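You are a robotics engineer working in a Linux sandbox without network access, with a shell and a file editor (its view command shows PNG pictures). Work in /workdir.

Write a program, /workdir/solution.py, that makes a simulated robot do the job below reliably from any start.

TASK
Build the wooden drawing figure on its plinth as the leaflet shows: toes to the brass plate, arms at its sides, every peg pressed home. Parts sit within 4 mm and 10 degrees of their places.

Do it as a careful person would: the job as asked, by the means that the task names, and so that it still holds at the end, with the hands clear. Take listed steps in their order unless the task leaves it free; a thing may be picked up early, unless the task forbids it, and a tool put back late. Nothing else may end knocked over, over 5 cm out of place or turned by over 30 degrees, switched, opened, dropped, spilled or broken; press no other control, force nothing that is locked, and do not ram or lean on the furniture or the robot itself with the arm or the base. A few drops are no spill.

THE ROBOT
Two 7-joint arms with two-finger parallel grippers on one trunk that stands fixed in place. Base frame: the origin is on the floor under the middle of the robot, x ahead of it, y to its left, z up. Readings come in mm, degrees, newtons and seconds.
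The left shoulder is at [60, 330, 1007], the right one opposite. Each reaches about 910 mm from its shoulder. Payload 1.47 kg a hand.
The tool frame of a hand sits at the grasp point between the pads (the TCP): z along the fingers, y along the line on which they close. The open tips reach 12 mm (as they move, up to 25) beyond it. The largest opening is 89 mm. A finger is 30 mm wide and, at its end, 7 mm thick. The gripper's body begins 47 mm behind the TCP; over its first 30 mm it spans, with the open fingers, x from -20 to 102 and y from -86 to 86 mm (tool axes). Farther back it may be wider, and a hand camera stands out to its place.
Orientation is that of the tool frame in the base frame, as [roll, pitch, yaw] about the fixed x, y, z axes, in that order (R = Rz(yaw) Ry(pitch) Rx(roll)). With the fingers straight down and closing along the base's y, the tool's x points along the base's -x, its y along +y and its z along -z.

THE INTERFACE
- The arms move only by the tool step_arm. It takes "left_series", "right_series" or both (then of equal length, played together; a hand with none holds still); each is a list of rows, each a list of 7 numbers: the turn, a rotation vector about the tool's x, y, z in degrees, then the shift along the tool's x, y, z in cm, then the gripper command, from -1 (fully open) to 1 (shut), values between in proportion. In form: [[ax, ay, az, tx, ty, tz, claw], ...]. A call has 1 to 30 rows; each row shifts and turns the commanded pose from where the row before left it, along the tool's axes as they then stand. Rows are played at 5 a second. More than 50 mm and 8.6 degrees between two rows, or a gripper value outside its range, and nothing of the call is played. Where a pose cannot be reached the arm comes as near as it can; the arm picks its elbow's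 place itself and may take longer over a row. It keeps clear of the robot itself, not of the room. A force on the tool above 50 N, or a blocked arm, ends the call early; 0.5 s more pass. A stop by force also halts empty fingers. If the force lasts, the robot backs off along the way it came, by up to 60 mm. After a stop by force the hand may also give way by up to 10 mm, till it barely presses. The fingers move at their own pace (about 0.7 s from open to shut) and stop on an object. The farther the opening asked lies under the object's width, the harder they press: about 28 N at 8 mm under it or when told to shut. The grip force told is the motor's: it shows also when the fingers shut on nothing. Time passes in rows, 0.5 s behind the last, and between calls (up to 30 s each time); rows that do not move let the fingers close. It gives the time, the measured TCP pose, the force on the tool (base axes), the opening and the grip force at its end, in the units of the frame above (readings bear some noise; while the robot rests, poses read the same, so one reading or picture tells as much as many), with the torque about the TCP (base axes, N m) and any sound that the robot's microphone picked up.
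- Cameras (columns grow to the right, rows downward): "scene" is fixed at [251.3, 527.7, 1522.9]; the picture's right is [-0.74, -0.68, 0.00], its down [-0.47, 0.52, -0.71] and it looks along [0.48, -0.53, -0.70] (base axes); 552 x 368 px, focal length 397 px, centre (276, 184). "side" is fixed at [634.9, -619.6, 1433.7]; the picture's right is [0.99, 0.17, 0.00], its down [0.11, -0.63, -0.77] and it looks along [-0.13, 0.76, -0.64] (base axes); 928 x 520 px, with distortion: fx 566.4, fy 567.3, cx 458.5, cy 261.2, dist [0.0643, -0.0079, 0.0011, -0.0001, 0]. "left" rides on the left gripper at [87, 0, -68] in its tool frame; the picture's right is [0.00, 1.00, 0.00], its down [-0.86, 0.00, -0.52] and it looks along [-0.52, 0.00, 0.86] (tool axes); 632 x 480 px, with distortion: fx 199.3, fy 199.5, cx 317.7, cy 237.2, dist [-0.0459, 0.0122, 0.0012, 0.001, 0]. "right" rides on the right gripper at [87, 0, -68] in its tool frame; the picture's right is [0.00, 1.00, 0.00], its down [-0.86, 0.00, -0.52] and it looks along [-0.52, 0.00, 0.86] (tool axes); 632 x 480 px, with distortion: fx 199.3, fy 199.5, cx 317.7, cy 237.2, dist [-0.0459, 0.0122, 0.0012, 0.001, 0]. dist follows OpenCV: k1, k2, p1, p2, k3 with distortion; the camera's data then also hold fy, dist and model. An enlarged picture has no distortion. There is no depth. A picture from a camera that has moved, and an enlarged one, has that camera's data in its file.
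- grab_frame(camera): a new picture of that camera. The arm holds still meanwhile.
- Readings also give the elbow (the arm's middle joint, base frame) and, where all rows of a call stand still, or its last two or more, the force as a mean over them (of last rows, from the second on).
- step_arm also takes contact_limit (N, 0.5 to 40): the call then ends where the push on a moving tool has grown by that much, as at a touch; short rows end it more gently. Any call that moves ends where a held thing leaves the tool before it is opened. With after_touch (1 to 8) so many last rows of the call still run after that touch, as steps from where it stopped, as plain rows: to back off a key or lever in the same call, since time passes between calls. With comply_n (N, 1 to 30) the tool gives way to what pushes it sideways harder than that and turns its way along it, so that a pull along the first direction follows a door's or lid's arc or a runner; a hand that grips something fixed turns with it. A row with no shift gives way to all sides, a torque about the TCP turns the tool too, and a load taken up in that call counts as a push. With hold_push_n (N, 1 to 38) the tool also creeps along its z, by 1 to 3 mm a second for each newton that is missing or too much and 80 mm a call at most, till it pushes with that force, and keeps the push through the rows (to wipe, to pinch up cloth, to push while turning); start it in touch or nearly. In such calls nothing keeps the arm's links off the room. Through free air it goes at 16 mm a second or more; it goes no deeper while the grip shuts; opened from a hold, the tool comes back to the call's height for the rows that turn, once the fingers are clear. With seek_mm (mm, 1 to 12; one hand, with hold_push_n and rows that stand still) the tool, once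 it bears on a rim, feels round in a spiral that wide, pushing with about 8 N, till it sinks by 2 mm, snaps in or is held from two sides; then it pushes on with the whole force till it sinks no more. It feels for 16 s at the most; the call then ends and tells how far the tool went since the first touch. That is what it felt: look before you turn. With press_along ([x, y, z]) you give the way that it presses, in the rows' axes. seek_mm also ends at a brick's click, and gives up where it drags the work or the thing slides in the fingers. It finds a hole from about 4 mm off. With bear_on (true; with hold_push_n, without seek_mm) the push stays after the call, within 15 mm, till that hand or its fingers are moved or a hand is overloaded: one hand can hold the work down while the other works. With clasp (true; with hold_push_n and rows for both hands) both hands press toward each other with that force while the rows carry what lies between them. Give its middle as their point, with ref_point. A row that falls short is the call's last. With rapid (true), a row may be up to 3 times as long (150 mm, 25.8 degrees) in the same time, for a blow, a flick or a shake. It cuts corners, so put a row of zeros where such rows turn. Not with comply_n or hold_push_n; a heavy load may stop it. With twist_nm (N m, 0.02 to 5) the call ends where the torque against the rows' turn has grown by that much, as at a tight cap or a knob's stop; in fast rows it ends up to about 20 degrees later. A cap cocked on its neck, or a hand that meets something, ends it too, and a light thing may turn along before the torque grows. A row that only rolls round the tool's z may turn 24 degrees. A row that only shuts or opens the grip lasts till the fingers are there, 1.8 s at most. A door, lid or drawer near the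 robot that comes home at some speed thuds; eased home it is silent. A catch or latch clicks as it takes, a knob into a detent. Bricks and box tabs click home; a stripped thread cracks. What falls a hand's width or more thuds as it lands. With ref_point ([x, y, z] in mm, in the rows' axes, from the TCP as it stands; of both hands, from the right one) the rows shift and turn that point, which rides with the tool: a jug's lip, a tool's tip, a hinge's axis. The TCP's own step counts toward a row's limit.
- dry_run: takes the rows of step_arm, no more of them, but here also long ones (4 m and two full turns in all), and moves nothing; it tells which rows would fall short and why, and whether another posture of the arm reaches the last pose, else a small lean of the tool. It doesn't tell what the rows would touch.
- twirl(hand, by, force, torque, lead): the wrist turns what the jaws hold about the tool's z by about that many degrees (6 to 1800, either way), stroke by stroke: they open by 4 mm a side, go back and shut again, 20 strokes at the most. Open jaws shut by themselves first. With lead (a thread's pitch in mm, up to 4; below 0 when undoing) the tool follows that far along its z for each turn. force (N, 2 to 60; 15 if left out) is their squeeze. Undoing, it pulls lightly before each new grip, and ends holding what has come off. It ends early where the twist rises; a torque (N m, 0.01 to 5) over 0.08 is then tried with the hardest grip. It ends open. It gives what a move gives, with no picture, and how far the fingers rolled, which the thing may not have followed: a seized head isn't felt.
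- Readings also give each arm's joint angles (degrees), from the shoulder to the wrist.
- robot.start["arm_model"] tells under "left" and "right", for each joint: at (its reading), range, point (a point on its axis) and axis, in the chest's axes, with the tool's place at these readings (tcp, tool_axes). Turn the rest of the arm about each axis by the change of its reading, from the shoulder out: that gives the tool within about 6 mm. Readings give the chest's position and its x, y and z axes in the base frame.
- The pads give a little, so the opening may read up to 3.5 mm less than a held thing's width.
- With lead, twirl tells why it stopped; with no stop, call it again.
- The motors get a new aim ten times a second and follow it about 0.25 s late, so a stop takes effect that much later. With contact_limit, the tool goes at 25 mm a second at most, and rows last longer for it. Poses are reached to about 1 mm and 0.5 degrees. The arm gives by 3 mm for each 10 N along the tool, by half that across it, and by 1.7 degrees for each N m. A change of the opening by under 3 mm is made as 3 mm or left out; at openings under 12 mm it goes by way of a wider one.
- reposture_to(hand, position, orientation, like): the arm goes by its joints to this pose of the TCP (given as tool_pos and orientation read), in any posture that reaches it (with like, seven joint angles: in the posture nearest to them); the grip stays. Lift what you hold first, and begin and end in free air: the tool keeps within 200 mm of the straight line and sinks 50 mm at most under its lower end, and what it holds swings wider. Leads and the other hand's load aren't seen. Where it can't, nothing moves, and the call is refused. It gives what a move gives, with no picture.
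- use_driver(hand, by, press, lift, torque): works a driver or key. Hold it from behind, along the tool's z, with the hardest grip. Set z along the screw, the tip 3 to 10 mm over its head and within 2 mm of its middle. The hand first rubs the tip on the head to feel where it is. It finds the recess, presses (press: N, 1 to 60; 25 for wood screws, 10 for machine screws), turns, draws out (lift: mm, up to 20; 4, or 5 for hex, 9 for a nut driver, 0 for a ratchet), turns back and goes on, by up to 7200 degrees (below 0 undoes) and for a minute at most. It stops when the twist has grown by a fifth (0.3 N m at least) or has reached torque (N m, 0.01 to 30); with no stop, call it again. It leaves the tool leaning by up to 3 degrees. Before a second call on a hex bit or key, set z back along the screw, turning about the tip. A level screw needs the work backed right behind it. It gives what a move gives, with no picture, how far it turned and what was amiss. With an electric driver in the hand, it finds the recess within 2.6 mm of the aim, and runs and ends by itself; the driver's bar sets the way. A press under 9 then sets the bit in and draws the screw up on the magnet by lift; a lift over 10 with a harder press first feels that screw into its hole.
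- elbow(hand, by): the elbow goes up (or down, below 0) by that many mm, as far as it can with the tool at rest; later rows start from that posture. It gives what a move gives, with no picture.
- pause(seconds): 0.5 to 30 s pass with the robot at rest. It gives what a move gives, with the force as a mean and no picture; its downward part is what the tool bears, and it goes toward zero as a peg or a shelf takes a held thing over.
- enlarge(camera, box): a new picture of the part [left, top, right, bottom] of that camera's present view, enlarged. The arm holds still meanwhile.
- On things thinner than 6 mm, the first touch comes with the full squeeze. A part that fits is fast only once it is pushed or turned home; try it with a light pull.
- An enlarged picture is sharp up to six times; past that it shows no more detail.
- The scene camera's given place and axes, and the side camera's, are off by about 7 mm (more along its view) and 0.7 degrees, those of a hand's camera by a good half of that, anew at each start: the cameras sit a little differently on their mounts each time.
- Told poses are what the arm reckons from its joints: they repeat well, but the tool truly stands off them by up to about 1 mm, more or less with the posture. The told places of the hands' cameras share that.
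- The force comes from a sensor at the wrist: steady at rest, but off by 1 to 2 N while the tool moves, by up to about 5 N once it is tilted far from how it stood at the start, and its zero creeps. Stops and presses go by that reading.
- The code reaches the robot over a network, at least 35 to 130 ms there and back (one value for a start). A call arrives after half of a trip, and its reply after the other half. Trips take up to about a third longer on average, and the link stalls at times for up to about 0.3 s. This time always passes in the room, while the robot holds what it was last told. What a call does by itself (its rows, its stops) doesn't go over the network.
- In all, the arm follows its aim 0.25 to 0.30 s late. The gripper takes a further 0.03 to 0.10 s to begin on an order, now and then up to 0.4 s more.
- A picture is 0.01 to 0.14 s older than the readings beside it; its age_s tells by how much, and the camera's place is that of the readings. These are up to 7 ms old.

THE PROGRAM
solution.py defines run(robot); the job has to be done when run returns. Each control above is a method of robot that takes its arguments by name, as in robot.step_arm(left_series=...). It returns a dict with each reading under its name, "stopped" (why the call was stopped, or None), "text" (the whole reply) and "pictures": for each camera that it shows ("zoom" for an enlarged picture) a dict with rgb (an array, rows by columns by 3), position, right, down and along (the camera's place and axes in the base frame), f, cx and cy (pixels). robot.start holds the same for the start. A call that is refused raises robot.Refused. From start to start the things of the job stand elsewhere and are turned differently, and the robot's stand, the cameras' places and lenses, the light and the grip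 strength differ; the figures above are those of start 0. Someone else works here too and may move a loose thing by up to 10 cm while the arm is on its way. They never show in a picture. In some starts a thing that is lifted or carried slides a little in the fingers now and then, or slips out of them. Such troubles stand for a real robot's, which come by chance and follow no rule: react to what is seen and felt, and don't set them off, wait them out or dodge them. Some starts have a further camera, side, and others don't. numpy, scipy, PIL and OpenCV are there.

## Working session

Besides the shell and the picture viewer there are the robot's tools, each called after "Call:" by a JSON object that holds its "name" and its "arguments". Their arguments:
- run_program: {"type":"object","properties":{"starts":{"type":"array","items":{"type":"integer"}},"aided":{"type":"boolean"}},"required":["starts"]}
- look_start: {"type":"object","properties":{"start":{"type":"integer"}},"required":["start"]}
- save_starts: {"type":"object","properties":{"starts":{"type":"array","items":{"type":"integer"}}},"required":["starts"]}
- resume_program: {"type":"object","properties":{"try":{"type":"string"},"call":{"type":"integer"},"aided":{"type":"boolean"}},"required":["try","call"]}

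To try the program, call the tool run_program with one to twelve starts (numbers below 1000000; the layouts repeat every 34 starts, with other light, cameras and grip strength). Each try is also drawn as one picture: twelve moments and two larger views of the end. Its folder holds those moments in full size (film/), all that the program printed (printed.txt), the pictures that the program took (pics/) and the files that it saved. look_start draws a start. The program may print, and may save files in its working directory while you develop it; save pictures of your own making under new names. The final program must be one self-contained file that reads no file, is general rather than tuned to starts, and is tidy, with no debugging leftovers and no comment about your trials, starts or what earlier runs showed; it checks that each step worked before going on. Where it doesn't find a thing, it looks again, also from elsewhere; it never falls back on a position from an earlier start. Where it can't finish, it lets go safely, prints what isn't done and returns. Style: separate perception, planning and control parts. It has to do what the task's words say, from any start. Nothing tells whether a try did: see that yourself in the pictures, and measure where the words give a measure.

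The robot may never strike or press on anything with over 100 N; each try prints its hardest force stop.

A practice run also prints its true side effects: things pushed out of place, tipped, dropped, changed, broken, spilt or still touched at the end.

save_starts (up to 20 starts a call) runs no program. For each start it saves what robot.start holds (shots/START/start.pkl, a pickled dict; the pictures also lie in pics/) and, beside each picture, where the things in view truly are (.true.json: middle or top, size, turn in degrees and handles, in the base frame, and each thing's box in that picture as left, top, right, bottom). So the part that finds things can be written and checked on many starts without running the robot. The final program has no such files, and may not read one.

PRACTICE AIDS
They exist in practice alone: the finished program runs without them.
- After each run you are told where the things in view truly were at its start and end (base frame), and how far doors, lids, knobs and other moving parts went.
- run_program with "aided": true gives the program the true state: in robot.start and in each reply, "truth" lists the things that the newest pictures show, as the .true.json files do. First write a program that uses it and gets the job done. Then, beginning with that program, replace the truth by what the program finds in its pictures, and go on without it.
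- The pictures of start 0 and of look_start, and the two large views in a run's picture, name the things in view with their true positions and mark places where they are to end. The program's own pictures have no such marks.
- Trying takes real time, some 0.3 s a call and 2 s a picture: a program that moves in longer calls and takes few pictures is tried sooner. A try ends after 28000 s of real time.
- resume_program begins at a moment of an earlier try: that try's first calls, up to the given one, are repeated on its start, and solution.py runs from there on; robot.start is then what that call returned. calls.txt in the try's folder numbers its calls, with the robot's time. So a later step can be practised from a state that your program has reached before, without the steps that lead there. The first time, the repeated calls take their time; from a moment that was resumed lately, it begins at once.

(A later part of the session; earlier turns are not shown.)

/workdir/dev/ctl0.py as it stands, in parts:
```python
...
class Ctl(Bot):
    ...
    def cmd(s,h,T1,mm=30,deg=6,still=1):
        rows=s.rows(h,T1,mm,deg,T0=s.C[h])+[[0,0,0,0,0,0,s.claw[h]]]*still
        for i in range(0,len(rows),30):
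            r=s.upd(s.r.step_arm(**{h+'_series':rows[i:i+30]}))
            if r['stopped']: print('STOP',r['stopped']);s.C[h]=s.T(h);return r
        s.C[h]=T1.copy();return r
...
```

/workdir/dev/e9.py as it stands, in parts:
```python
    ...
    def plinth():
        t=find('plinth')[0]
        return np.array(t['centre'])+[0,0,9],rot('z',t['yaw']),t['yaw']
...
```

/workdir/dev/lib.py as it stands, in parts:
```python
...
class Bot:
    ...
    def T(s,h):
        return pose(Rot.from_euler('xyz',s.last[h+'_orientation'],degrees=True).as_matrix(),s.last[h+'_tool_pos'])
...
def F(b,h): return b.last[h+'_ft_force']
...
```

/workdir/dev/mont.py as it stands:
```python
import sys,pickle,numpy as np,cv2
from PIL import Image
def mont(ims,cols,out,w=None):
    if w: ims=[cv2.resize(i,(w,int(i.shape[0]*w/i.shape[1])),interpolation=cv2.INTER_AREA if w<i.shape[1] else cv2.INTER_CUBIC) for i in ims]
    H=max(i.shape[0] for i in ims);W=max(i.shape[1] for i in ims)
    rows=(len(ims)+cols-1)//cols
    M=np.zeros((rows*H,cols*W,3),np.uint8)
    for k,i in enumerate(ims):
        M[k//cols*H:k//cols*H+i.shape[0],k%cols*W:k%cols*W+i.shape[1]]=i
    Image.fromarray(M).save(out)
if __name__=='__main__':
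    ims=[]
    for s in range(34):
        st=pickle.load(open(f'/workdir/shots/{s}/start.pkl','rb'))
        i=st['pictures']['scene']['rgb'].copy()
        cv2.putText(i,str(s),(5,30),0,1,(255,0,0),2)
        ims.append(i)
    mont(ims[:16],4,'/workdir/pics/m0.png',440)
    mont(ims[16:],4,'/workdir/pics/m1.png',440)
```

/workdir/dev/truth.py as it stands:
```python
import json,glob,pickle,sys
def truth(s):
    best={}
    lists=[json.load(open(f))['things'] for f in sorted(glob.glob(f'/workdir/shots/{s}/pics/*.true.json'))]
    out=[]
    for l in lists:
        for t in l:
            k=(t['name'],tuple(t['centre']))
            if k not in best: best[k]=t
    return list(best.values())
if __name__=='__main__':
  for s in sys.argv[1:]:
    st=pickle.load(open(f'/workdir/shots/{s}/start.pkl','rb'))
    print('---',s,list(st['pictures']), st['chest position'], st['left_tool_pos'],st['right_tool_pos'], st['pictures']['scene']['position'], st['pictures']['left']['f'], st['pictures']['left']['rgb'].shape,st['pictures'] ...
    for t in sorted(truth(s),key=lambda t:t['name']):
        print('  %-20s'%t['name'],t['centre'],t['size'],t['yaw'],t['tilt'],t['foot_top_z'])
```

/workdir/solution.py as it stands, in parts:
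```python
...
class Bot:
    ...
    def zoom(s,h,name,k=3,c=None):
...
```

Call:
{"name": "run_program", "arguments": {"starts": [150], "aided": true}}

```text
start 150: the program ran to its end; ended at 174 s after 124 calls; force stops 0; side effects: fig hips is still touched; picture: runs/018_start150/film.png
truly, at the start (base frame, mm): figure plinth middle [609.0, -38.0, 749.0], turned -165.0 degrees; wooden pelvis middle [625.0, -173.0, 770.0], turned -86.0 degrees; wooden arm middle [691.0, -178.0, 840.0], turned 94.0 degrees; wooden arm middle [696.0, -237.0, 840.0], turned -86.0 degrees; wooden foot middle [551.0, 227.0, 764.0], turned -94.0 degrees; wooden shin middle [610.0, 223.0, 785.0], turned -94.0 degrees; wooden thigh middle [665.0, 220.0, 786.0], turned -94.0 degrees; wooden foot middle [546.0, 147.0, 764.0], turned -94.0 degrees; wooden shin middle [660.0, 140.0, 785.0], turned -94.0 degrees; wooden thigh middle [605.0, 143.0, 786.0], turned -94.0 degrees; waist ball middle [566.0, -162.0, 763.0], turned -86.0 degrees; wooden chest piece middle [631.0, -257.0, 784.0], turned -86.0 degrees; wooden neck middle [570.0, -217.0, 760.0], turned -86.0 degrees; wooden head middle [574.0, -272.0, 771.0], turned -86.0 degrees
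truly, at the end (base frame, mm): figure plinth middle [609.0, -38.0, 749.0], turned -165.0 degrees; wooden pelvis middle [609.0, -38.0, 969.0], turned 16.0 degrees; wooden arm middle [691.0, -178.0, 840.0], turned 94.0 degrees; wooden arm middle [696.0, -237.0, 840.0], turned -86.0 degrees; wooden foot middle [551.0, 227.0, 764.0], turned -94.0 degrees; wooden shin middle [610.0, 223.0, 785.0], turned -94.0 degrees; wooden thigh middle [569.0, 88.0, 752.0], turned -92.0 degrees; wooden foot middle [546.0, 147.0, 764.0], turned -94.0 degrees; wooden shin middle [660.0, 140.0, 785.0], turned -94.0 degrees; wooden thigh middle [609.0, 53.0, 752.0], turned 76.0 degrees; waist ball middle [566.0, -162.0, 763.0], turned -86.0 degrees; wooden chest piece middle [631.0, -257.0, 784.0], turned -86.0 degrees; wooden neck middle [570.0, -217.0, 760.0], turned -86.0 degrees; wooden head middle [574.0, -272.0, 771.0], turned -86.0 degrees; trunk board middle [628.0, -212.0, 821.0], turned -86.0 degrees; leg board middle [607.0, 183.0, 748.0], turned -94.0 degrees
    {(' thigh', 569.0, 88.0, 752.0, -92.0, 85), ('plinth', 609.0, -38.0, 749.0, -165.0, 0), (' thigh', 609.0, 53.0, 752.0, 76.0, 85)}
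     unloaded [-0.1  -0.1  -4.21] 0.17 [ 0.   0.3 -0.1]
    {(' thigh', 609.0, 53.0, 752.0, 76.0, 85), (' thigh', 569.0, 88.0, 752.0, -92.0, 85), ('pelvis', 609.0, -38.0, 833.0, -165.0, 0)}
    {('pelvis', 609.0, -38.0, 969.0, -165.0, 0), ('pelvis', 609.0, -38.0, 968.0, -165.0, 0), (' thigh', 569.0, 88.0, 752.0, -92.0, 85), (' thigh', 609.0, 53.0, 752.0, 76.0, 85)}
     unloaded [0.   0.1  7.19] 0.25 [0.1 0.3 0.1]
    {(' thigh', 569.0, 88.0, 752.0, -92.0, 85), ('pelvis', 609.0, -38.0, 844.0, 16.0, 0), (' thigh', 609.0, 53.0, 752.0, 76.0, 85)}
    {(' thigh', 569.0, 88.0, 752.0, -92.0, 85), ('pelvis', 609.0, -38.0, 969.0, 16.0, 0), (' thigh', 609.0, 53.0, 752.0, 76.0, 85)}
```

```bash
cd /workdir; python3 -c "
import sys,glob; sys.path.insert(0,'dev')
from mont import mont
import numpy as np
from PIL import Image
ims=[np.array(Image.open(f).convert('RGB')) for f in sorted(glob.glob('runs/018_start150/film/*'))[1:7]]
mont(ims,3,'pics/t.png',500)
"; ls runs/018_start150/film; awk '{printf "%s:%s%s ",$1,$2,substr($4,1,1)}' runs/018_start150/calls.txt | head -c 900
```

```text
00_0s.png
01_20s.png
02_37s.png
03_48s.png
04_65s.png
05_79s.png
06_95s.png
07_113s.png
08_126s.png
09_140s.png
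10_165s.png
11_174s.png
1:2.1r 2:5.4r 3:7.4s 4:10.1s 5:11.3s 6:13.1s 7:16.2s 8:19.8s 9:24.2s 10:26.7s 11:27.9s 12:29.0s 13:30.0s 14:31.0s 15:32.1s 16:33.1s 17:34.2s 18:35.6s 19:37.5s 20:39.9s 21:41.5r 22:42.9s 23:45.6s 24:46.6s 25:48.4s 26:51.5s 27:53.5s 28:57.2s 29:59.7s 30:60.9s 31:62.0s 32:63.0s 33:64.1s 34:65.1s 35:66.1s 36:67.2s 37:68.2s 38:70.0s 39:72.5s 40:72.6g 41:72.7g 42:75.9r 43:78.9r 44:79.9s 45:82.8s 46:84.3s 47:86.2s 48:89.6s 49:91.9s 50:95.5s 51:97.5s 52:98.8s 53:99.8s 54:100.8s 55:101.9s 56:102.9s 57:104.0s 58:105.0s 59:106.0s 60:107.1s 61:108.1s 62:109.2s 63:110.2s 64:111.2s 65:112.3s 66:113.3s 67:114.3s 68:114.4g 69:114.5g 70:116.4s 71:118.8s 72:118.9g 73:119.0g 74:120.0s 75:123.7s 76:125.7s 77:127.0s 78:128.0s 79:129.0s 80:130.1s 81:131.1s 82:132.2s 83:133.2s 84:134.2s 85:135.3s 86:136.3s 87:137.3s 88:138.4s 89:139.4s 90:140.5s 91:141.5s 92:142.5s 93:143.6s 94:144.6s 95:145.7s 96:146.7s 97:14
```

View /workdir/pics/t.png

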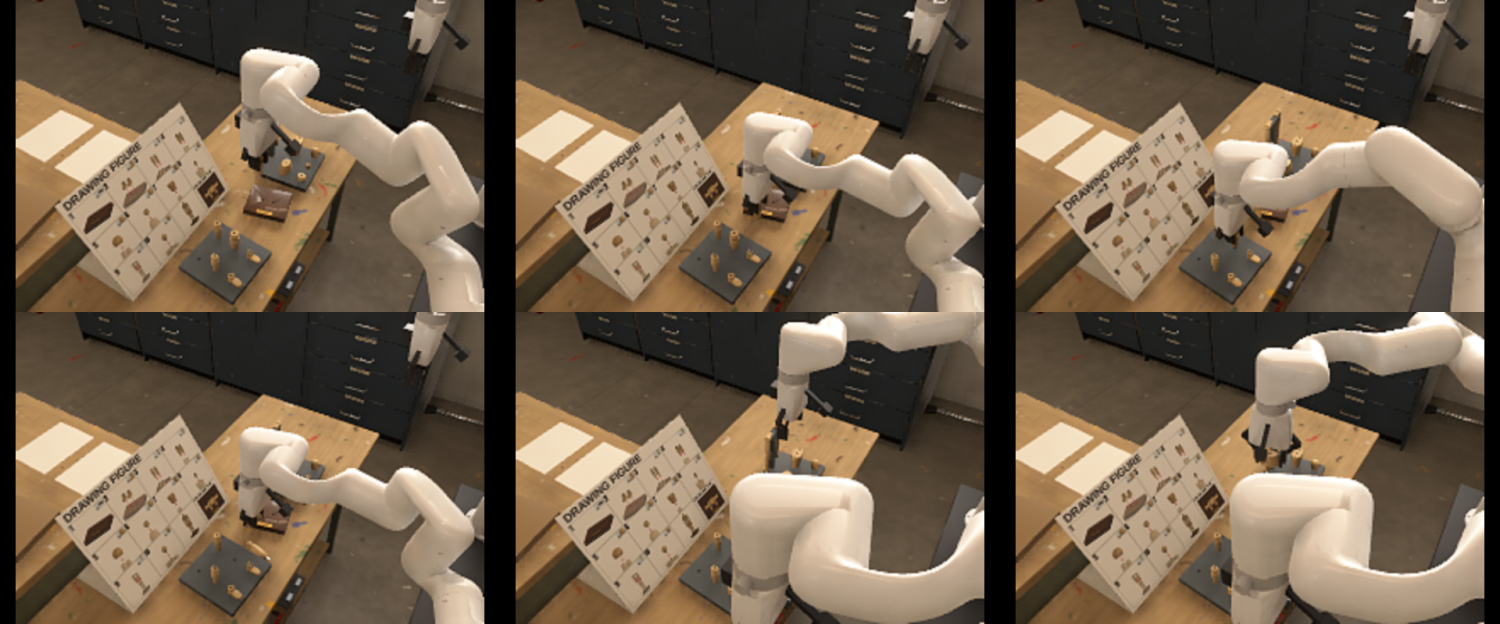

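```bash
cd /workdir; head -c 600 runs/018_start150/printed.txt; cat > dev/e10.py <<'E'
def run(robot):
    b=Ctl(robot);h='left';b.claw[h]=1.
    def say():
        L=robot.grab_frame(camera='side')['truth']+robot.grab_frame(camera='left')['truth']
        return {(*t['centre'],t['yaw'],t['tilt']) for t in L if 'thigh' in t['name'] and t['centre'][1]<50}
    print(robot.start['text'][-700:])
    for i in range(8):
        print(b.T(h)[:3,3],b.last[h+'_opening'],F(b,h),say())
        U=b.C[h].copy();U[2,3]-=2.5
        r=b.cmd(h,U)
E
cat dev/lib.py dev/ctl0.py dev/e10.py > solution.py
```

```text
    {(' thigh', 569.0, 88.0, 752.0, -92.0, 85), ('plinth', 609.0, -38.0, 749.0, -165.0, 0), (' thigh', 609.0, 53.0, 752.0, 76.0, 85)}
     unloaded [-0.1  -0.1  -4.21] 0.17 [ 0.   0.3 -0.1]
    {(' thigh', 609.0, 53.0, 752.0, 76.0, 85), (' thigh', 569.0, 88.0, 752.0, -92.0, 85), ('pelvis', 609.0, -38.0, 833.0, -165.0, 0)}
    {('pelvis', 609.0, -38.0, 969.0, -165.0, 0), ('pelvis', 609.0, -38.0, 968.0, -165.0, 0), (' thigh', 569.0, 88.0, 752.0, -92.0, 85), (' thigh', 609.0, 53.0, 752.0, 76.0, 85)}
     unloaded [0.   0.1  7.19] 0.25 [0.1 0.3 0.1]
    {(' thigh', 569.0, 88.0, 752.0, -92.0, 85), 
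```

Call:
{"name": "resume_program", "arguments": {"try": "018_start150", "call": 11, "aided": true}}

```text
start 150: the program ran to its end; ended at 38 s after 24 calls; force stops 0; side effects: fig thigh l is still touched; picture: runs/019_start150/film.png
truly, at the start (base frame, mm): figure plinth middle [609.0, -38.0, 749.0], turned -165.0 degrees; wooden pelvis middle [625.0, -173.0, 770.0], turned -86.0 degrees; wooden arm middle [691.0, -178.0, 840.0], turned 94.0 degrees; wooden arm middle [696.0, -237.0, 840.0], turned -86.0 degrees; wooden foot middle [551.0, 227.0, 764.0], turned -94.0 degrees; wooden shin middle [610.0, 223.0, 785.0], turned -94.0 degrees; wooden thigh middle [665.0, 220.0, 786.0], turned -94.0 degrees; wooden foot middle [546.0, 147.0, 764.0], turned -94.0 degrees; wooden shin middle [660.0, 140.0, 785.0], turned -94.0 degrees; wooden thigh middle [605.0, 143.0, 786.0], turned -94.0 degrees; waist ball middle [566.0, -162.0, 763.0], turned -86.0 degrees; wooden chest piece middle [631.0, -257.0, 784.0], turned -86.0 degrees; wooden neck middle [570.0, -217.0, 760.0], turned -86.0 degrees; wooden head middle [574.0, -272.0, 771.0], turned -86.0 degrees
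truly, at the end (base frame, mm): figure plinth middle [609.0, -38.0, 749.0], turned -165.0 degrees; wooden pelvis middle [625.0, -173.0, 770.0], turned -86.0 degrees; wooden arm middle [691.0, -178.0, 840.0], turned 94.0 degrees; wooden arm middle [696.0, -237.0, 840.0], turned -86.0 degrees; wooden foot middle [551.0, 227.0, 764.0], turned -94.0 degrees; wooden shin middle [610.0, 223.0, 785.0], turned -94.0 degrees; wooden thigh middle [609.0, 23.0, 777.0], turned -92.0 degrees; wooden foot middle [546.0, 147.0, 764.0], turned -94.0 degrees; wooden shin middle [660.0, 140.0, 785.0], turned -94.0 degrees; wooden thigh middle [605.0, 143.0, 786.0], turned -94.0 degrees; waist ball middle [566.0, -162.0, 763.0], turned -86.0 degrees; wooden chest piece middle [631.0, -257.0, 784.0], turned -86.0 degrees; wooden neck middle [570.0, -217.0, 760.0], turned -86.0 degrees; wooden head middle [574.0, -272.0, 771.0], turned -86.0 degrees; leg board middle [607.0, 183.0, 748.0], turned -94.0 degrees; trunk board middle [628.0, -212.0, 821.0], turned -86.0 degrees
n force: [0.14, 0.0, 0.03]
left_moment: [0.0, 0.02, 0.01]
left_opening: 25.2
left_gripper_force: 27.8
left_joint angles: [73.9, 94.5, -104.9, 80.6, 97.4, 103.4, 172.6]
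left_elbow: [190.1, 62.0, 996.9]
right_tool_pos: [380.5, -399.3, 1100.0]
right_orientation: [-180.0, 0.0, -179.8]
right_ft_force: [-0.1, 0.0, -0.4]
right_mean force: [-0.06, 0.1, -0.37]
right_moment: [-0.01, -0.02, 0.0]
right_opening: 88.8
right_gripper_force: 0.0
right_joint angles: [56.4, -46.8, -42.2, 119.8, -29.6, 97.5, -159.7]
right_elbow: [-14.0, -505.0, 1235.9]
left joints allow a turn about the tool's z of: [350.0, 0.0]
chest position: [-0.1, -0.2, 1007.0]
chest axes: [[1.0, 0.0, 0.0], [0.0, 1.0, 0.0], [0.0, 0.0, 1.0]]
[608.3  21.5 824.6] 25.2 [0.1, 0.0, 0.1] {(609.0, 22.0, 795.0, -92.0, 1)}
[608.2  21.4 822.7] 25.2 [0.0, 0.0, 0.0] {(609.0, 22.0, 793.0, -92.0, 1)}
[608.2  21.7 820.3] 25.2 [0.2, -0.1, 0.2] {(609.0, 22.0, 791.0, -92.0, 1)}
[608.2  21.5 817.7] 25.2 [0.1, -0.1, 0.2] {(609.0, 22.0, 788.0, -92.0, 1)}
[608.5  22.2 815.3] 25.2 [-0.3, 0.7, 1.7] {(609.0, 22.0, 786.0, -92.0, 1)}
[608.   22.5 814.8] 25.2 [-0.2, 1.9, 4.4] {(609.0, 23.0, 785.0, -92.0, 1), (609.0, 22.0, 785.0, -92.0, 1)}
[608.2  22.7 814.5] 25.2 [-1.4, 3.1, 6.6] {(609.0, 23.0, 785.0, -92.0, 1)}
[607.6  22.9 806.9] 25.2 [-1.9, 3.2, 0.8] {(608.0, 23.0, 778.0, -92.0, 0)}
```

```bash
cd /workdir; python3 - <<'E'
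import pickle,json,glob,numpy as np
for f in sorted(glob.glob('runs/003_start0/pics/*zoom.json'))[:7]:
    print(json.load(open(f)))
print(json.load(open('runs/003_start0/pics/000_left.json')))
E
grep -n enlarge runs/003_start0/solution.py
```

```text
{'position': [251.3, 527.7, 1522.9], 'right': [-0.7374, -0.6755, 0.0], 'down': [-0.4743, 0.5178, -0.712], 'along': [0.4809, -0.525, -0.7022], 'f': 696.3, 'cx': 426.7, 'cy': 182.2, 'age_s': 0.136}
{'position': [251.3, 527.7, 1522.9], 'right': [-0.7374, -0.6755, 0.0], 'down': [-0.4743, 0.5178, -0.712], 'along': [0.4809, -0.525, -0.7022], 'f': 1462.2, 'cx': 3.7, 'cy': 272.3, 'age_s': 0.107}
{'position': [251.3, 527.7, 1522.9], 'right': [-0.7374, -0.6755, 0.0], 'down': [-0.4743, 0.5178, -0.712], 'along': [0.4809, -0.525, -0.7022], 'f': 1124.8, 'cx': 321.3, 'cy': -73.6, 'age_s': 0.115}
{'position': [262.0, 179.2, 1192.5], 'right': [-0.0006, 1.0, 0.0014], 'down': [0.8556, -0.0003, 0.5175], 'along': [0.5175, 0.0015, -0.8556], 'f': 650.8, 'cx': 351.9, 'cy': -156.3, 'age_s': 0.125}
{'position': [634.9, -619.6, 1433.7], 'right': [0.986, 0.1667, 0.0], 'down': [0.1069, -0.6323, -0.7673], 'along': [-0.1279, 0.7566, -0.6413], 'f': 1298.6, 'cx': 335.0, 'cy': -65.7, 'age_s': 0.132}
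{'position': [634.9, -619.6, 1433.7], 'right': [0.986, 0.1667, 0.0], 'down': [0.1069, -0.6323, -0.7673], 'along': [-0.1279, 0.7566, -0.6413], 'f': 2452.9, 'cx': 177.1, 'cy': 221.3, 'age_s': 0.133}
{'position': [262.0, 179.2, 1192.5], 'right': [-0.0005, 1.0, 0.0013], 'down': [0.8556, -0.0003, 0.5176], 'along': [0.5176, 0.0014, -0.8556], 'f': 199.3, 'cx': 317.7, 'cy': 237.2, 'fy': 199.5, 'dist': [-0.0459, 0.0122, 0.0012, 0.001, 0], 'model': 'radial', 'age_s': 0.132}
6:        r=robot.enlarge(camera=cam,box=box)
```

```bash
cd /workdir; python3 -c "
import sys; sys.path.insert(0,'dev')
import pickle
from mont import mont
ims=[pickle.load(open(f'runs/016_start116/rack{k}.pkl','rb'))['rgb'][::-1,::-1].copy() for k in range(4) if __import__('os').path.exists(f'runs/016_start116/rack{k}.pkl')]
mont(ims,2,'pics/t.png')
"
```

```text
(no output)
```

View /workdir/pics/t.png

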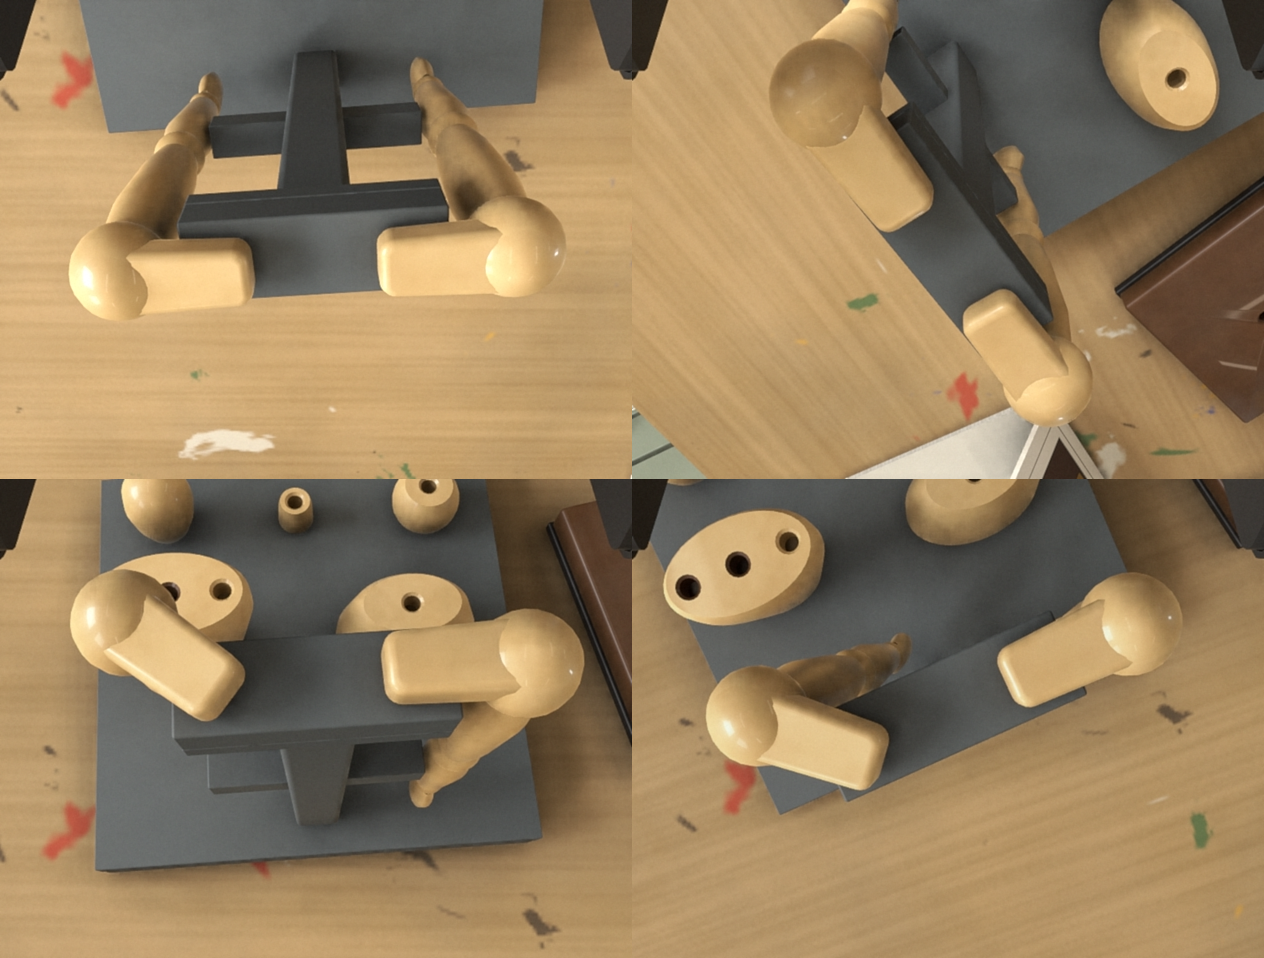

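```bash
mkdir -p /workdir/src; cd /workdir/src; cat > 00_head.py <<'E'
"""Builds the wooden drawing figure on its plinth.

The file has four parts:
  models      shapes of the kit, of the grippers and of the arms
  perception  finds and measures things by matching their outlines in the hand cameras' pictures
  planning    chooses grips, arm postures, viewpoints and free paths
  control     moves the arms, presses the pegs home and runs the job step by step

Lengths are in mm, angles in degrees, forces in N. A pose is a 4 x 4 matrix in the base frame.
"""
import functools
import itertools
from dataclasses import dataclass, field

import cv2
import numpy as np
from scipy.spatial import ConvexHull
from scipy.spatial.transform import Rotation

X, Y, Z = np.eye(3)
SIDES = ("left", "right")
TABLE = 740.0


def unit(v):
    return v / (np.linalg.norm(v, axis=-1, keepdims=True) + 1e-12)


def pose(rotation=None, position=None):
    result = np.eye(4)
    if rotation is not None:
        result[:3, :3] = rotation
    if position is not None:
        result[:3, 3] = position
    return result


def from_rotvec(vector):
    return cv2.Rodrigues(np.asarray(vector, float))[0]


def to_rotvec(rotation):
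    return Rotation.from_matrix(rotation).as_rotvec()


def turn(axis, degrees):
    return from_rotvec(unit(np.asarray(axis, float)) * np.radians(degrees))


def turn_onto(a, b):
    """The smallest rotation that takes direction a to direction b."""
    axis = np.cross(a, b)
    if np.linalg.norm(axis) < 1e-9:
        axis = np.cross(a, X if abs(a[0]) < 0.9 else Y)
    return turn(axis, angle_between(a, b))


def angle_between(a, b):
    return np.degrees(np.arccos(np.clip(np.sum(unit(a) * unit(b), axis=-1), -1, 1)))


def bearing(degrees, elevation=0.0):
    a, e = np.radians(degrees), np.radians(elevation)
    return np.array([np.cos(a) * np.cos(e), np.sin(a) * np.cos(e), np.sin(e)])


def heading(frame):
    return np.degrees(np.arctan2(frame[1, 0], frame[0, 0]))


def lean(frame):
    return angle_between(frame[:3, 2], Z)


def place(frame, points):
    return np.asarray(points, float) @ frame[:3, :3].T + frame[:3, 3]


def inverse(frame):
    return pose(frame[:3, :3].T, -frame[:3, :3].T @ frame[:3, 3])


def shifted(frame, shift):
    return pose(frame[:3, :3], frame[:3, 3] + shift)


def apart(a, b):
    """Distance and angle between two poses."""
    return np.linalg.norm(a[:3, 3] - b[:3, 3]), np.degrees(np.linalg.norm(to_rotvec(a[:3, :3].T @ b[:3, :3])))


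def other(side):
    return SIDES[1 - SIDES.index(side)]

E
cat > 10_shapes.py <<'E'

# ======================================================================================================================
# MODELS
# ======================================================================================================================

class Hull:
    """A convex solid, for lines of sight and for collisions."""

    def __init__(self, corners):
        corners = np.asarray(corners, float)
        hull = ConvexHull(corners)
        self.corners = corners[hull.vertices]
        self.triangles = corners[hull.simplices]
        self.planes = hull.equations[np.unique(np.round(hull.equations, 4), axis=0, return_index=True)[1]]
        self.middle = (corners.min(0) + corners.max(0)) / 2
        self.radius = np.linalg.norm(corners - self.middle, axis=1).max()

    @classmethod
    def box(cls, xs, ys, zs):
        return cls(list(itertools.product(xs, ys, zs)))

    def span(self, origins, directions, margin=0.0):
        """Where rays enter and leave the solid; they miss it where the entry lies beyond the exit."""
        room = margin - (origins @ self.planes[:, :3].T + self.planes[:, 3])
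        rate = directions @ self.planes[:, :3].T
        rate = np.where(np.abs(rate) < 1e-9, 1e-9, rate)
        reach = room / rate
        return np.where(rate < 0, reach, -np.inf).max(-1), np.where(rate > 0, reach, np.inf).min(-1)

    def depth(self, points):
        """How far points lie inside the solid; negative outside."""
        return -(points @ self.planes[:, :3].T + self.planes[:, 3]).max(-1)

    def skin(self, spacing):
        """Points that cover the surface."""
        points = [self.corners]
        for a, b, c in self.triangles:
            count = int(max(np.linalg.norm(b - a), np.linalg.norm(c - a), np.linalg.norm(c - b)) / spacing * 2) + 1
            u, v = np.nonzero(np.add.outer(np.arange(count + 1), np.arange(count + 1)) <= count)
            points.append(a + np.outer(u / count, b - a) + np.outer(v / count, c - a))
        points = np.concatenate(points)
        return points[np.sort(np.unique(np.round(points / spacing), axis=0, return_index=True)[1])]


def oval(a=1.0, b=1.0, count=32):
    angles = np.arange(count) * 2 * np.pi / count
    return np.stack([a * np.cos(angles), b * np.sin(angles)], 1)


def rectangle(half_x, half_y):
    return np.array([[half_x, -half_y], [half_x, half_y], [-half_x, half_y], [-half_x, -half_y]], float)


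class Piece:
    """A convex piece of a thing: one outline, scaled at each of several levels (z, scale)."""

    def __init__(self, outline, levels, at=(0, 0), ends=(True, True), wooden=True):
        self.rings = np.array([np.c_[outline * scale + at, np.full(len(outline), z)] for z, scale in levels])
        self.ends = ends
        self.wooden = wooden
        self.hull = Hull(self.rings[:, ::2 if len(outline) > 16 else 1].reshape(-1, 3))

    def edges(self):
        """Each edge as its two ends and the normals of the two faces that meet there."""
        here, after = self.rings, np.roll(self.rings, -1, axis=1)
        faces = unit(np.cross(after[:-1] - here[:-1] + after[1:] - here[1:], here[1:] - here[:-1]))
        flat = np.zeros_like(faces[:1]) + Z
        bands = np.concatenate([-flat, faces, flat])
        level = np.stack([here, after, bands[:-1], bands[1:]], 2)[0 if self.ends[0] else 1:None if self.ends[1] else -1]
        upright = np.stack([here[:-1], here[1:], np.roll(faces, 1, axis=1), faces], 2)
        return np.concatenate([level.reshape(-1, 4, 3), upright.reshape(-1, 4, 3)])


def turned(levels, at=(0, 0), ends=(True, True), wooden=True):
    return Piece(oval(), levels, at, ends, wooden)


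def block(half_x, half_y, bottom, top, at=(0, 0)):
    return Piece(rectangle(half_x, half_y), [(bottom, 1), (top, 1)], at, wooden=False)


class Shape:
    """A kind of thing: convex pieces, and outlines marked on its upward faces (holes, the brass plate)."""

    def __init__(self, name, pieces, marks=(), spacing=1.2, symmetry=1):
        self.name = name
        self.pieces = pieces
        self.hulls = [piece.hull for piece in pieces]
        self.symmetry = symmetry  # the number of like positions about its z; 0 for a round thing
        self.corners = np.concatenate([hull.corners for hull in self.hulls])
        self.middle = (self.corners.min(0) + self.corners.max(0)) / 2
        self.radius = np.linalg.norm(self.corners - self.middle, axis=1).max()
        self.height = self.corners[:, 2].max()
        edges = [piece.edges() for piece in pieces]
        for outline, at, z in marks:
            ring = np.c_[outline + at, np.full(len(outline), z)]
            up = np.zeros_like(ring) + Z
            edges.append(np.stack([ring, np.roll(ring, -1, axis=0), up, up], 1))
        self._sample(np.concatenate(edges), spacing)

    def _sample(self, edges, spacing):
        lengths = np.linalg.norm(edges[:, 1] - edges[:, 0], axis=1)
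        counts = np.ceil(lengths / spacing).astype(int)
        index = np.repeat(np.arange(len(edges)), counts)
        share = np.concatenate([(np.arange(count) + 0.5) / count for count in counts])[:, None]
        start, end, self.face_a, self.face_b = edges[index].transpose(1, 0, 2)
        self.points = start + share * (end - start)
        self.tangents = unit(end - start)
        self.lengths = (lengths / counts)[index]
        self.marked = (self.face_a == self.face_b).all(1) & (self.face_a[:, 2] == 1)
        self.creased = (angle_between(self.face_a, self.face_b) > 40) | self.marked

    @functools.cached_property
    def skin(self):
        return np.concatenate([hull.skin(2.5) for hull in self.hulls])

E
cat > 20_kit.py <<'E'

PEG = 8.0


def peg(at=(0, 0)):
    return turned([(-PEG, 2.0), (1.2 - PEG, 3.0), (0, 3.0)], at, (True, False), wooden=False)


def hole(z, at=(0, 0), radius=3.3):
    return oval(radius, radius, 16), at, z


def sphere(radius, middle, bottom=None, top=None):
    limits = [np.arcsin((z - middle) / radius) if z is not None else end for z, end in ((bottom, -1.45), (top, 1.45))]
    return [(middle + radius * np.sin(a), radius * np.cos(a)) for a in np.linspace(*limits, 9)]


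TOES = np.array([(6, 4.5), (9, 14), (7.5, 27), (4, 30.5), (-4, 30.5), (-7.5, 27), (-9, 14), (-6, 4.5)]) * [-1, -1]
FOOT = Shape("foot", [
    turned([(0, 6.8), (2, 8.5), (8, 8.0), (11, 6.2)], ends=(True, False)),
    turned([(11, 6.2), (14, 7.6), (16.5, 8.0), (19, 7.5), (22, 5.8)], ends=(False, True)),
    Piece(TOES, [(0, 1), (8.5, 1)]), peg()], [hole(22)])
SHIN = Shape("shin", [
    turned([(0, 5.5), (2, 6.7), (36, 9.8), (47, 9.2), (50, 7.2)], ends=(True, False)),
    turned([(50, 7.2), (53, 8.6), (57, 9.0), (61, 8.0), (64, 5.5)], ends=(False, True)), peg()],
    [hole(64)], symmetry=0)
THIGH = Shape("thigh", [
    turned([(0, 7.0), (2, 8.5), (40, 12.8), (50, 12.0), (53, 9.0)], ends=(True, False)),
    turned([(53, 9.0), (56, 10.5), (60, 10.5), (64, 9.0), (66, 7.0)], ends=(False, True)), peg()],
    [hole(66)], symmetry=0)
PELVIS = Shape("pelvis", [
    Piece(oval(27.7, 17.6), [(0, 0.83), (3, 1), (15, 0.98), (31, 0.78), (34, 0.67)]), peg((16, 0)), peg((-16, 0))],
    [hole(34)], symmetry=2)
WAIST = Shape("waist ball", [turned(sphere(14, 10, 0, 20)), peg()], [hole(20)], symmetry=0)
CHEST = Shape("chest", [Piece(oval(27.5, 16.5), [(0, 0.58), (3, 0.68), (44, 1), (51, 0.96), (54, 0.88)])],
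              [hole(54), hole(54, (18, 0)), hole(54, (-18, 0))], symmetry=2)
NECK = Shape("neck", [turned([(0, 6.0), (2, 7.4), (4, 7.4), (15, 6.1)]), peg()], [hole(15)], symmetry=0)
HEAD = Shape("head", [turned([(0, 6), (5, 10), (15, 13.3), (22, 14), (28, 13), (33, 9.5), (36, 5), (37.3, 0.5)]), peg()],
             symmetry=0)
ARM = Shape("arm", [
    turned(sphere(9.5, 2), (20, 0)),
    Piece(rectangle(11, 6.5), [(0, 1), (8, 1)], (4.5, 0)),
    turned([(-58, 6), (-20, 8.3), (-6, 7)], (20, 0), (False, False)),
    turned([(-108, 4.5), (-72, 7), (-58, 6)], (20, 0), (False, False)),
    Piece(oval(3.5, 7), [(-136, 0.4), (-122, 1), (-108, 0.6)], (20, 0), (True, False)), peg()])

BOARD_TOP = 17.0
PLINTH_TOP = 18.0
LEG_PLACES = [(FOOT, 40, -49), (FOOT, -40, -49), (SHIN, -40, 0), (SHIN, 40, 55), (THIGH, -40, 55), (THIGH, 40, 0)]
TRUNK_PLACES = [(WAIST, -55, -58), (NECK, 0, -58), (HEAD, 55, -58), (PELVIS, -40, 0), (CHEST, 45, 0)]
RACK_TOP = 163.0
PLINTH = Shape("plinth", [block(61, 51, 0, 5), block(60, 50, 5, PLINTH_TOP)],
               [hole(PLINTH_TOP, (16, 0)), hole(PLINTH_TOP, (-16, 0)), (rectangle(22, 5.5), (0, -43), PLINTH_TOP)], 2.5)
LEG_BOARD = Shape("leg board", [block(85, 85, 0, BOARD_TOP)], [hole(BOARD_TOP, at) for _, *at in LEG_PLACES], 4)
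TRUNK_BOARD = Shape("trunk board", [
    block(85, 85, 0, BOARD_TOP), block(7, 7, BOARD_TOP, RACK_TOP - 10, (0, 66)),
    block(29, 10, RACK_TOP - 10, RACK_TOP, (0, 66)), block(29, 6, 80, 88, (0, 66))],
    [hole(BOARD_TOP, at) for shape, *at in TRUNK_PLACES if shape is not PELVIS], 4)

E
cat > 30_robot.py <<'E'

FULL_OPENING = 88.8
EYE = np.array([87.0, 0.0, -68.0])  # a hand camera's place in the tool frame
EYE_AXES = np.array([[0, 1, 0], [-0.8556, 0, -0.5176], [-0.5176, 0, 0.8556]])  # its right, down and along


def fingertip(opening):
    """How far the fingers reach beyond the TCP; they swing on parallel links."""
    return np.sqrt(55 ** 2 - (opening / 2 - 8.5) ** 2) - 29.7


class Gripper:
    """The shape of a hand at one opening, in the tool frame."""

    def __init__(self, opening):
        pad, tip = opening / 2, fingertip(opening)
        corner = [np.interp(opening, (0, 20, 40, 60, FULL_OPENING), values)
                  for values in ((53, 61, 69, 77, 86), (-39, -42, -48, -55, -67))]
        plate = [(x, y, z) for x, z in ((15, tip - 38), (15, tip - 3), (12, tip)) for y in (pad, pad + 7)]
        backing = list(itertools.product([8], (pad + 7, pad + 13.5), (tip - 45, tip - 9)))
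        inner = [(15, y + dy, z + dz) for y, z in ((pad + 11.5, tip - 45), (20, -75)) for dy, dz in oval(8, 8, 8)]
        outer = [(7, *point) for point in ((pad + 13.5, tip - 33), corner, (corner[0], corner[1] - 14), (35, -90))]
        self.fingers = [Hull(np.concatenate([np.array(points) * [1, sign, 1], np.array(points) * [-1, sign, 1]]))
                        for points in (plate, backing, inner, outer) for sign in (1, -1)]
        self.hulls = self.fingers + self.palm()
        self.points = np.concatenate([hull.skin(4 if n < 4 else 7) for n, hull in enumerate(self.fingers)]
                                     + [self.palm_points()])
        self.coarse = self.points[np.unique(np.round(self.points / 22), axis=0, return_index=True)[1]]

    @staticmethod
    @functools.cache
    def palm():
        body = [(x, y, z) for xs, z in (((-20, 30), -47), ((-37, 37), -150)) for x in xs for y in (-52, 52)]
        strut = [(x + d, y, z + d) for x, z in ((36, -120), (92, -90)) for d in (-7, 7) for y in (-8, 8)]
        return [Hull(body), Hull.box((-56, -30), (-25, 25), (-121, -80)), Hull(strut + [(30, 0, -128)]),
                Hull([(92 + dx, y, -82 + dz) for dx, dz in oval(21, 21, 8) for y in (-16, 16)]),
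                Hull([(*point, z) for point in oval(42, 42, 10) for z in (-150, -200)])]

    @classmethod
    @functools.cache
    def palm_points(cls):
        return np.concatenate([hull.skin(10) for hull in cls.palm()])

    @classmethod
    def at(cls, opening):
        return cls._made(int(round(min(max(opening, 0), FULL_OPENING - 1))))

    @classmethod
    @functools.cache
    def _made(cls, opening):
        return cls(opening)


def about(axis, angles):
    """Rotations about the y (1) or z (2) axis by an array of angles in radians."""
    i, j = (axis + 1) % 3, (axis + 2) % 3
    result = np.zeros(np.shape(angles) + (3, 3))
    result[..., axis, axis] = 1
    result[..., i, i] = result[..., j, j] = np.cos(angles)
    result[..., j, i] = np.sin(angles)
    result[..., i, j] = -result[..., j, i]
    return result


class Linkage:
    """The kinematics of one arm."""

    UPPER, FORE, HAND = np.array([[52.5, 0, 293], [-77.5, 0, 342.5], [-76, 0, 246.8]])
    FLIP = np.diag([-1.0, -1, 1])
    LIMITS = np.array([(-175, 175), (-116, 118), (-175, 175), (-3, 181), (-175, 175), (-95, 178), (-175, 175)], float)
    SOFTNESS = np.array([0.7, 0.9, 1.25, 1.15, 1.0, 1.4, 1.4]) * 1e-6  # of the joints, in radians for each N mm
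    RADII = np.array([75, 80, 70, 65, 75, 65, 55, 55, 68, 52, 48, 58, 52, 30, 42, 42, 24])  # of the balls that wrap it
    HAND_BALLS = np.array([(0, 0, -175), (0, 0, -115), (0, 0, -60), EYE + (3, 0, -14), (0, 48, -45), (0, -48, -45),
                           (0, 0, 0)])

    def __init__(self, side):
        self.shoulder = np.array([60.0, 330 if side == "left" else -330, 1007])
        self.signs = np.array([-1, 1, -1, 1, -1, 1, -1] if side == "left" else [1] * 7)

    def links(self, joints):
        """The rotations after joints 3, 4, 6 and 7, and the places of elbow, wrist and TCP."""
        a = np.moveaxis(np.radians(joints) * self.signs, -1, 0)
        upper = about(2, a[0]) @ about(1, a[1]) @ about(2, a[2])
        fore = upper @ about(1, a[3])
        hand = fore @ about(2, a[4]) @ about(1, a[5])
        elbow = self.shoulder + upper @ self.UPPER
        wrist = elbow + fore @ self.FORE
        return upper, fore, hand, hand @ about(2, a[6]) @ self.FLIP, elbow, wrist, wrist + hand @ self.HAND

    def tool(self, joints):
        links = self.links(joints)
        return pose(links[3], links[6])

    def balls(self, joints):
        """The middles of the balls that wrap the arm, for an array of postures."""
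        upper, fore, hand, tool, elbow, wrist, tcp = self.links(joints)
        base = np.zeros_like(elbow) + self.shoulder
        arm = [base - 140 * Z, base, base + upper @ [0, 0, 110], base + upper @ [15, 0, 200], elbow,
               elbow + fore @ [-70, 0, 80], elbow + fore @ [-77.5, 0, 170], elbow + fore @ [-77.5, 0, 255], wrist,
               wrist + hand @ [-76, 0, 5]]
        return np.concatenate([np.stack(arm, -2), tcp[..., None, :] + self.HAND_BALLS @ np.swapaxes(tool, -1, -2)], -2)

    def postures(self, target, margin=12.0, step=3.0):
        """Joint angles that reach a tool pose: one for each step of the last joint and each branch."""
        last = np.radians(np.arange(self.LIMITS[6, 0] + margin, self.LIMITS[6, 1] - margin, step))
        hand = target[:3, :3] @ self.FLIP @ about(2, -last)
        line = target[:3, 3] - hand @ self.HAND - self.shoulder
        upper, fore, span = np.linalg.norm(self.UPPER), np.linalg.norm(self.FORE), np.linalg.norm(line, axis=1)
        cosine = (span ** 2 - upper ** 2 - fore ** 2) / (2 * upper * fore)
        bend = np.arccos(np.clip(cosine, -1, 1)) + np.arctan2(*self.UPPER[::2]) - np.arctan2(*self.FORE[::2])
        line, local = unit(line), unit(about(1, -bend) @ self.UPPER + self.FORE)
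        along = np.sum(line * hand[:, :, 1], axis=1)
        across = hand[:, :, 1] - along[:, None] * line
        share = -local[:, 2] * along / (np.linalg.norm(across, axis=1) * np.abs(local[:, 0]) + 1e-9)
        keep = np.tile(np.nonzero((np.abs(cosine) < 1) & (np.abs(share) < 1))[0], 2)
        last, hand, bend, line, local, across, share = (v[keep] for v in (last, hand, bend, line, local, across, share))
        sign = np.repeat([1, -1], len(keep) // 2)
        out = share[:, None] * unit(across) + (sign * np.sqrt(1 - share ** 2))[:, None] * np.cross(line, unit(across))
        z = local[:, 2:] * line + np.abs(local[:, :1]) * out
        x = local[:, :1] * line - np.sign(local[:, :1]) * local[:, 2:] * out
        forearm = np.stack([x, np.cross(z, x), z], -1)
        arm, wrist = forearm @ about(1, -bend), np.swapaxes(forearm, 1, 2) @ hand
        roll, pitch = np.arctan2(-wrist[:, 0, 1], wrist[:, 1, 1]), np.arctan2(-wrist[:, 2, 0], wrist[:, 2, 2])
        joints = np.concatenate([np.stack([
            np.arctan2(flip * arm[:, 1, 2], flip * arm[:, 0, 2]), flip * np.arccos(np.clip(arm[:, 2, 2], -1, 1)),
            np.arctan2(flip * arm[:, 2, 1], -flip * arm[:, 2, 0]), bend, roll, pitch, last], 1) for flip in (1, -1)])
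        joints = np.degrees(joints) * self.signs
        return joints[self.slack(joints) > margin]

    def slack(self, joints):
        """How far the joint that is nearest to one of its ends is from it."""
        return np.minimum(joints - self.LIMITS[:, 0], self.LIMITS[:, 1] - joints).min(-1)

    def jacobian(self, joints):
        *_, tool, _, _, tcp = self.links(joints + np.vstack([np.zeros(7), np.eye(7) * 0.01]))
        return np.c_[tcp[1:] - tcp[0], to_rotvec(tool[1:] @ tool[0].T)].T / np.radians(0.01)

    def follow(self, joints, target):
        """The posture that results when the tool is led straight to a pose nearby; None where it can't follow."""
        scale = np.array([1, 1, 1, 200, 200, 200])
        for _ in range(40):
            now = self.tool(joints)
            error = np.r_[target[:3, 3] - now[:3, 3], to_rotvec(target[:3, :3] @ now[:3, :3].T)] * scale
            size = np.linalg.norm(error)
            if size < 0.2:
                return joints
            jacobian = self.jacobian(joints) * scale[:, None]
            step = jacobian.T @ np.linalg.solve(jacobian @ jacobian.T + 100 * np.eye(6), error * min(1, 30 / size))
            joints = joints + np.degrees(step)
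            if self.slack(joints) < 6:
                break
        return None

    def give(self, joints, force, at):
        """The shift and the rotation vector by which the tool gives way to a force that acts at a point."""
        tool, jacobian = self.tool(joints), self.jacobian(joints)
        moment = np.cross(at - tool[:3, 3], force)
        motion = jacobian @ (self.SOFTNESS * (jacobian.T @ np.r_[force, moment]))
        lengthwise = tool[:3, 2] * (tool[:3, 2] @ force)
        return motion[:3] + 0.32 * lengthwise + 0.18 * (force - lengthwise), motion[3:] + 2.6e-5 * moment


LINKAGES = {side: Linkage(side) for side in SIDES}

E
cd /workdir; cat > dev/load.py <<'E'
import glob,sys,pickle,time
sys.path.insert(0,'/workdir/dev')
for _f in sorted(glob.glob('/workdir/src/*.py')): exec(compile(open(_f).read(),_f,'exec'))
from mont import mont
np.set_printoptions(precision=2,suppress=True,linewidth=200)
E
python3 - <<'E'
import time;t=time.time()
exec(open('dev/load.py').read());print(time.time()-t)
t=time.time();g=Gripper.at(30);print(len(g.points),len(g.coarse),time.time()-t);t=time.time();g=Gripper.at(31);print(time.time()-t)
L=LINKAGES['left'];q=np.array([63.7,-32.2,-24.6,117.1,-12.9,92.6,-138.0]);T=L.tool(q);print(T)
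t=time.time();Q=L.postures(T);print(Q.shape,time.time()-t,max(apart(L.tool(x),T)[0] for x in Q))
t=time.time();print(L.follow(q,shifted(T,[0,0,-200])),time.time()-t)
ims=[]
for n in('g90_20','g180_20','g90_60','g180_88'):
    d=pickle.load(open(f'runs/005_start11/{n}.pkl','rb'));h=other(d['cam']);im=d['rgb'].copy()
    P=place(d['T'+h],Gripper.at(d['open'+h]).points)-d['position']
    for p in P:
        cv2.circle(im,(int(d['cx']+d['f']*(p@d['right'])/(p@d['along'])),int(d['cy']+d['f']*(p@d['down'])/(p@d['along']))),1,(0,255,0),-1)
    ims.append(im)
mont(ims,2,'pics/t.png')
import sys
from truth import truth
for s in range(34):
    T={t['name']:t for t in truth(s)}
    if 'figure leaflet' in T and 'leg board' in T: print(np.array(T['figure leaflet']['centre'][:2])-T['leg board']['centre'][:2],T['figure leaflet']['yaw'],end='; ')
E
```

```text
1.0599987506866455
2140 209 0.06261157989501953
0.040792226791381836
[[  -1.     -0.      0.    348.63]
 [  -0.      1.      0.    179.33]
 [  -0.      0.     -1.   1124.79]
 [   0.      0.      0.      1.  ]]
(86, 7) 0.0008351802825927734 1.6379393222545604e-07
[  61.9   -30.32  -32.09  148.23  -18.23   59.4  -136.94] 0.0035877227783203125
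[225.  -3.] -90.0; [217. -10.] -89.0; 
```

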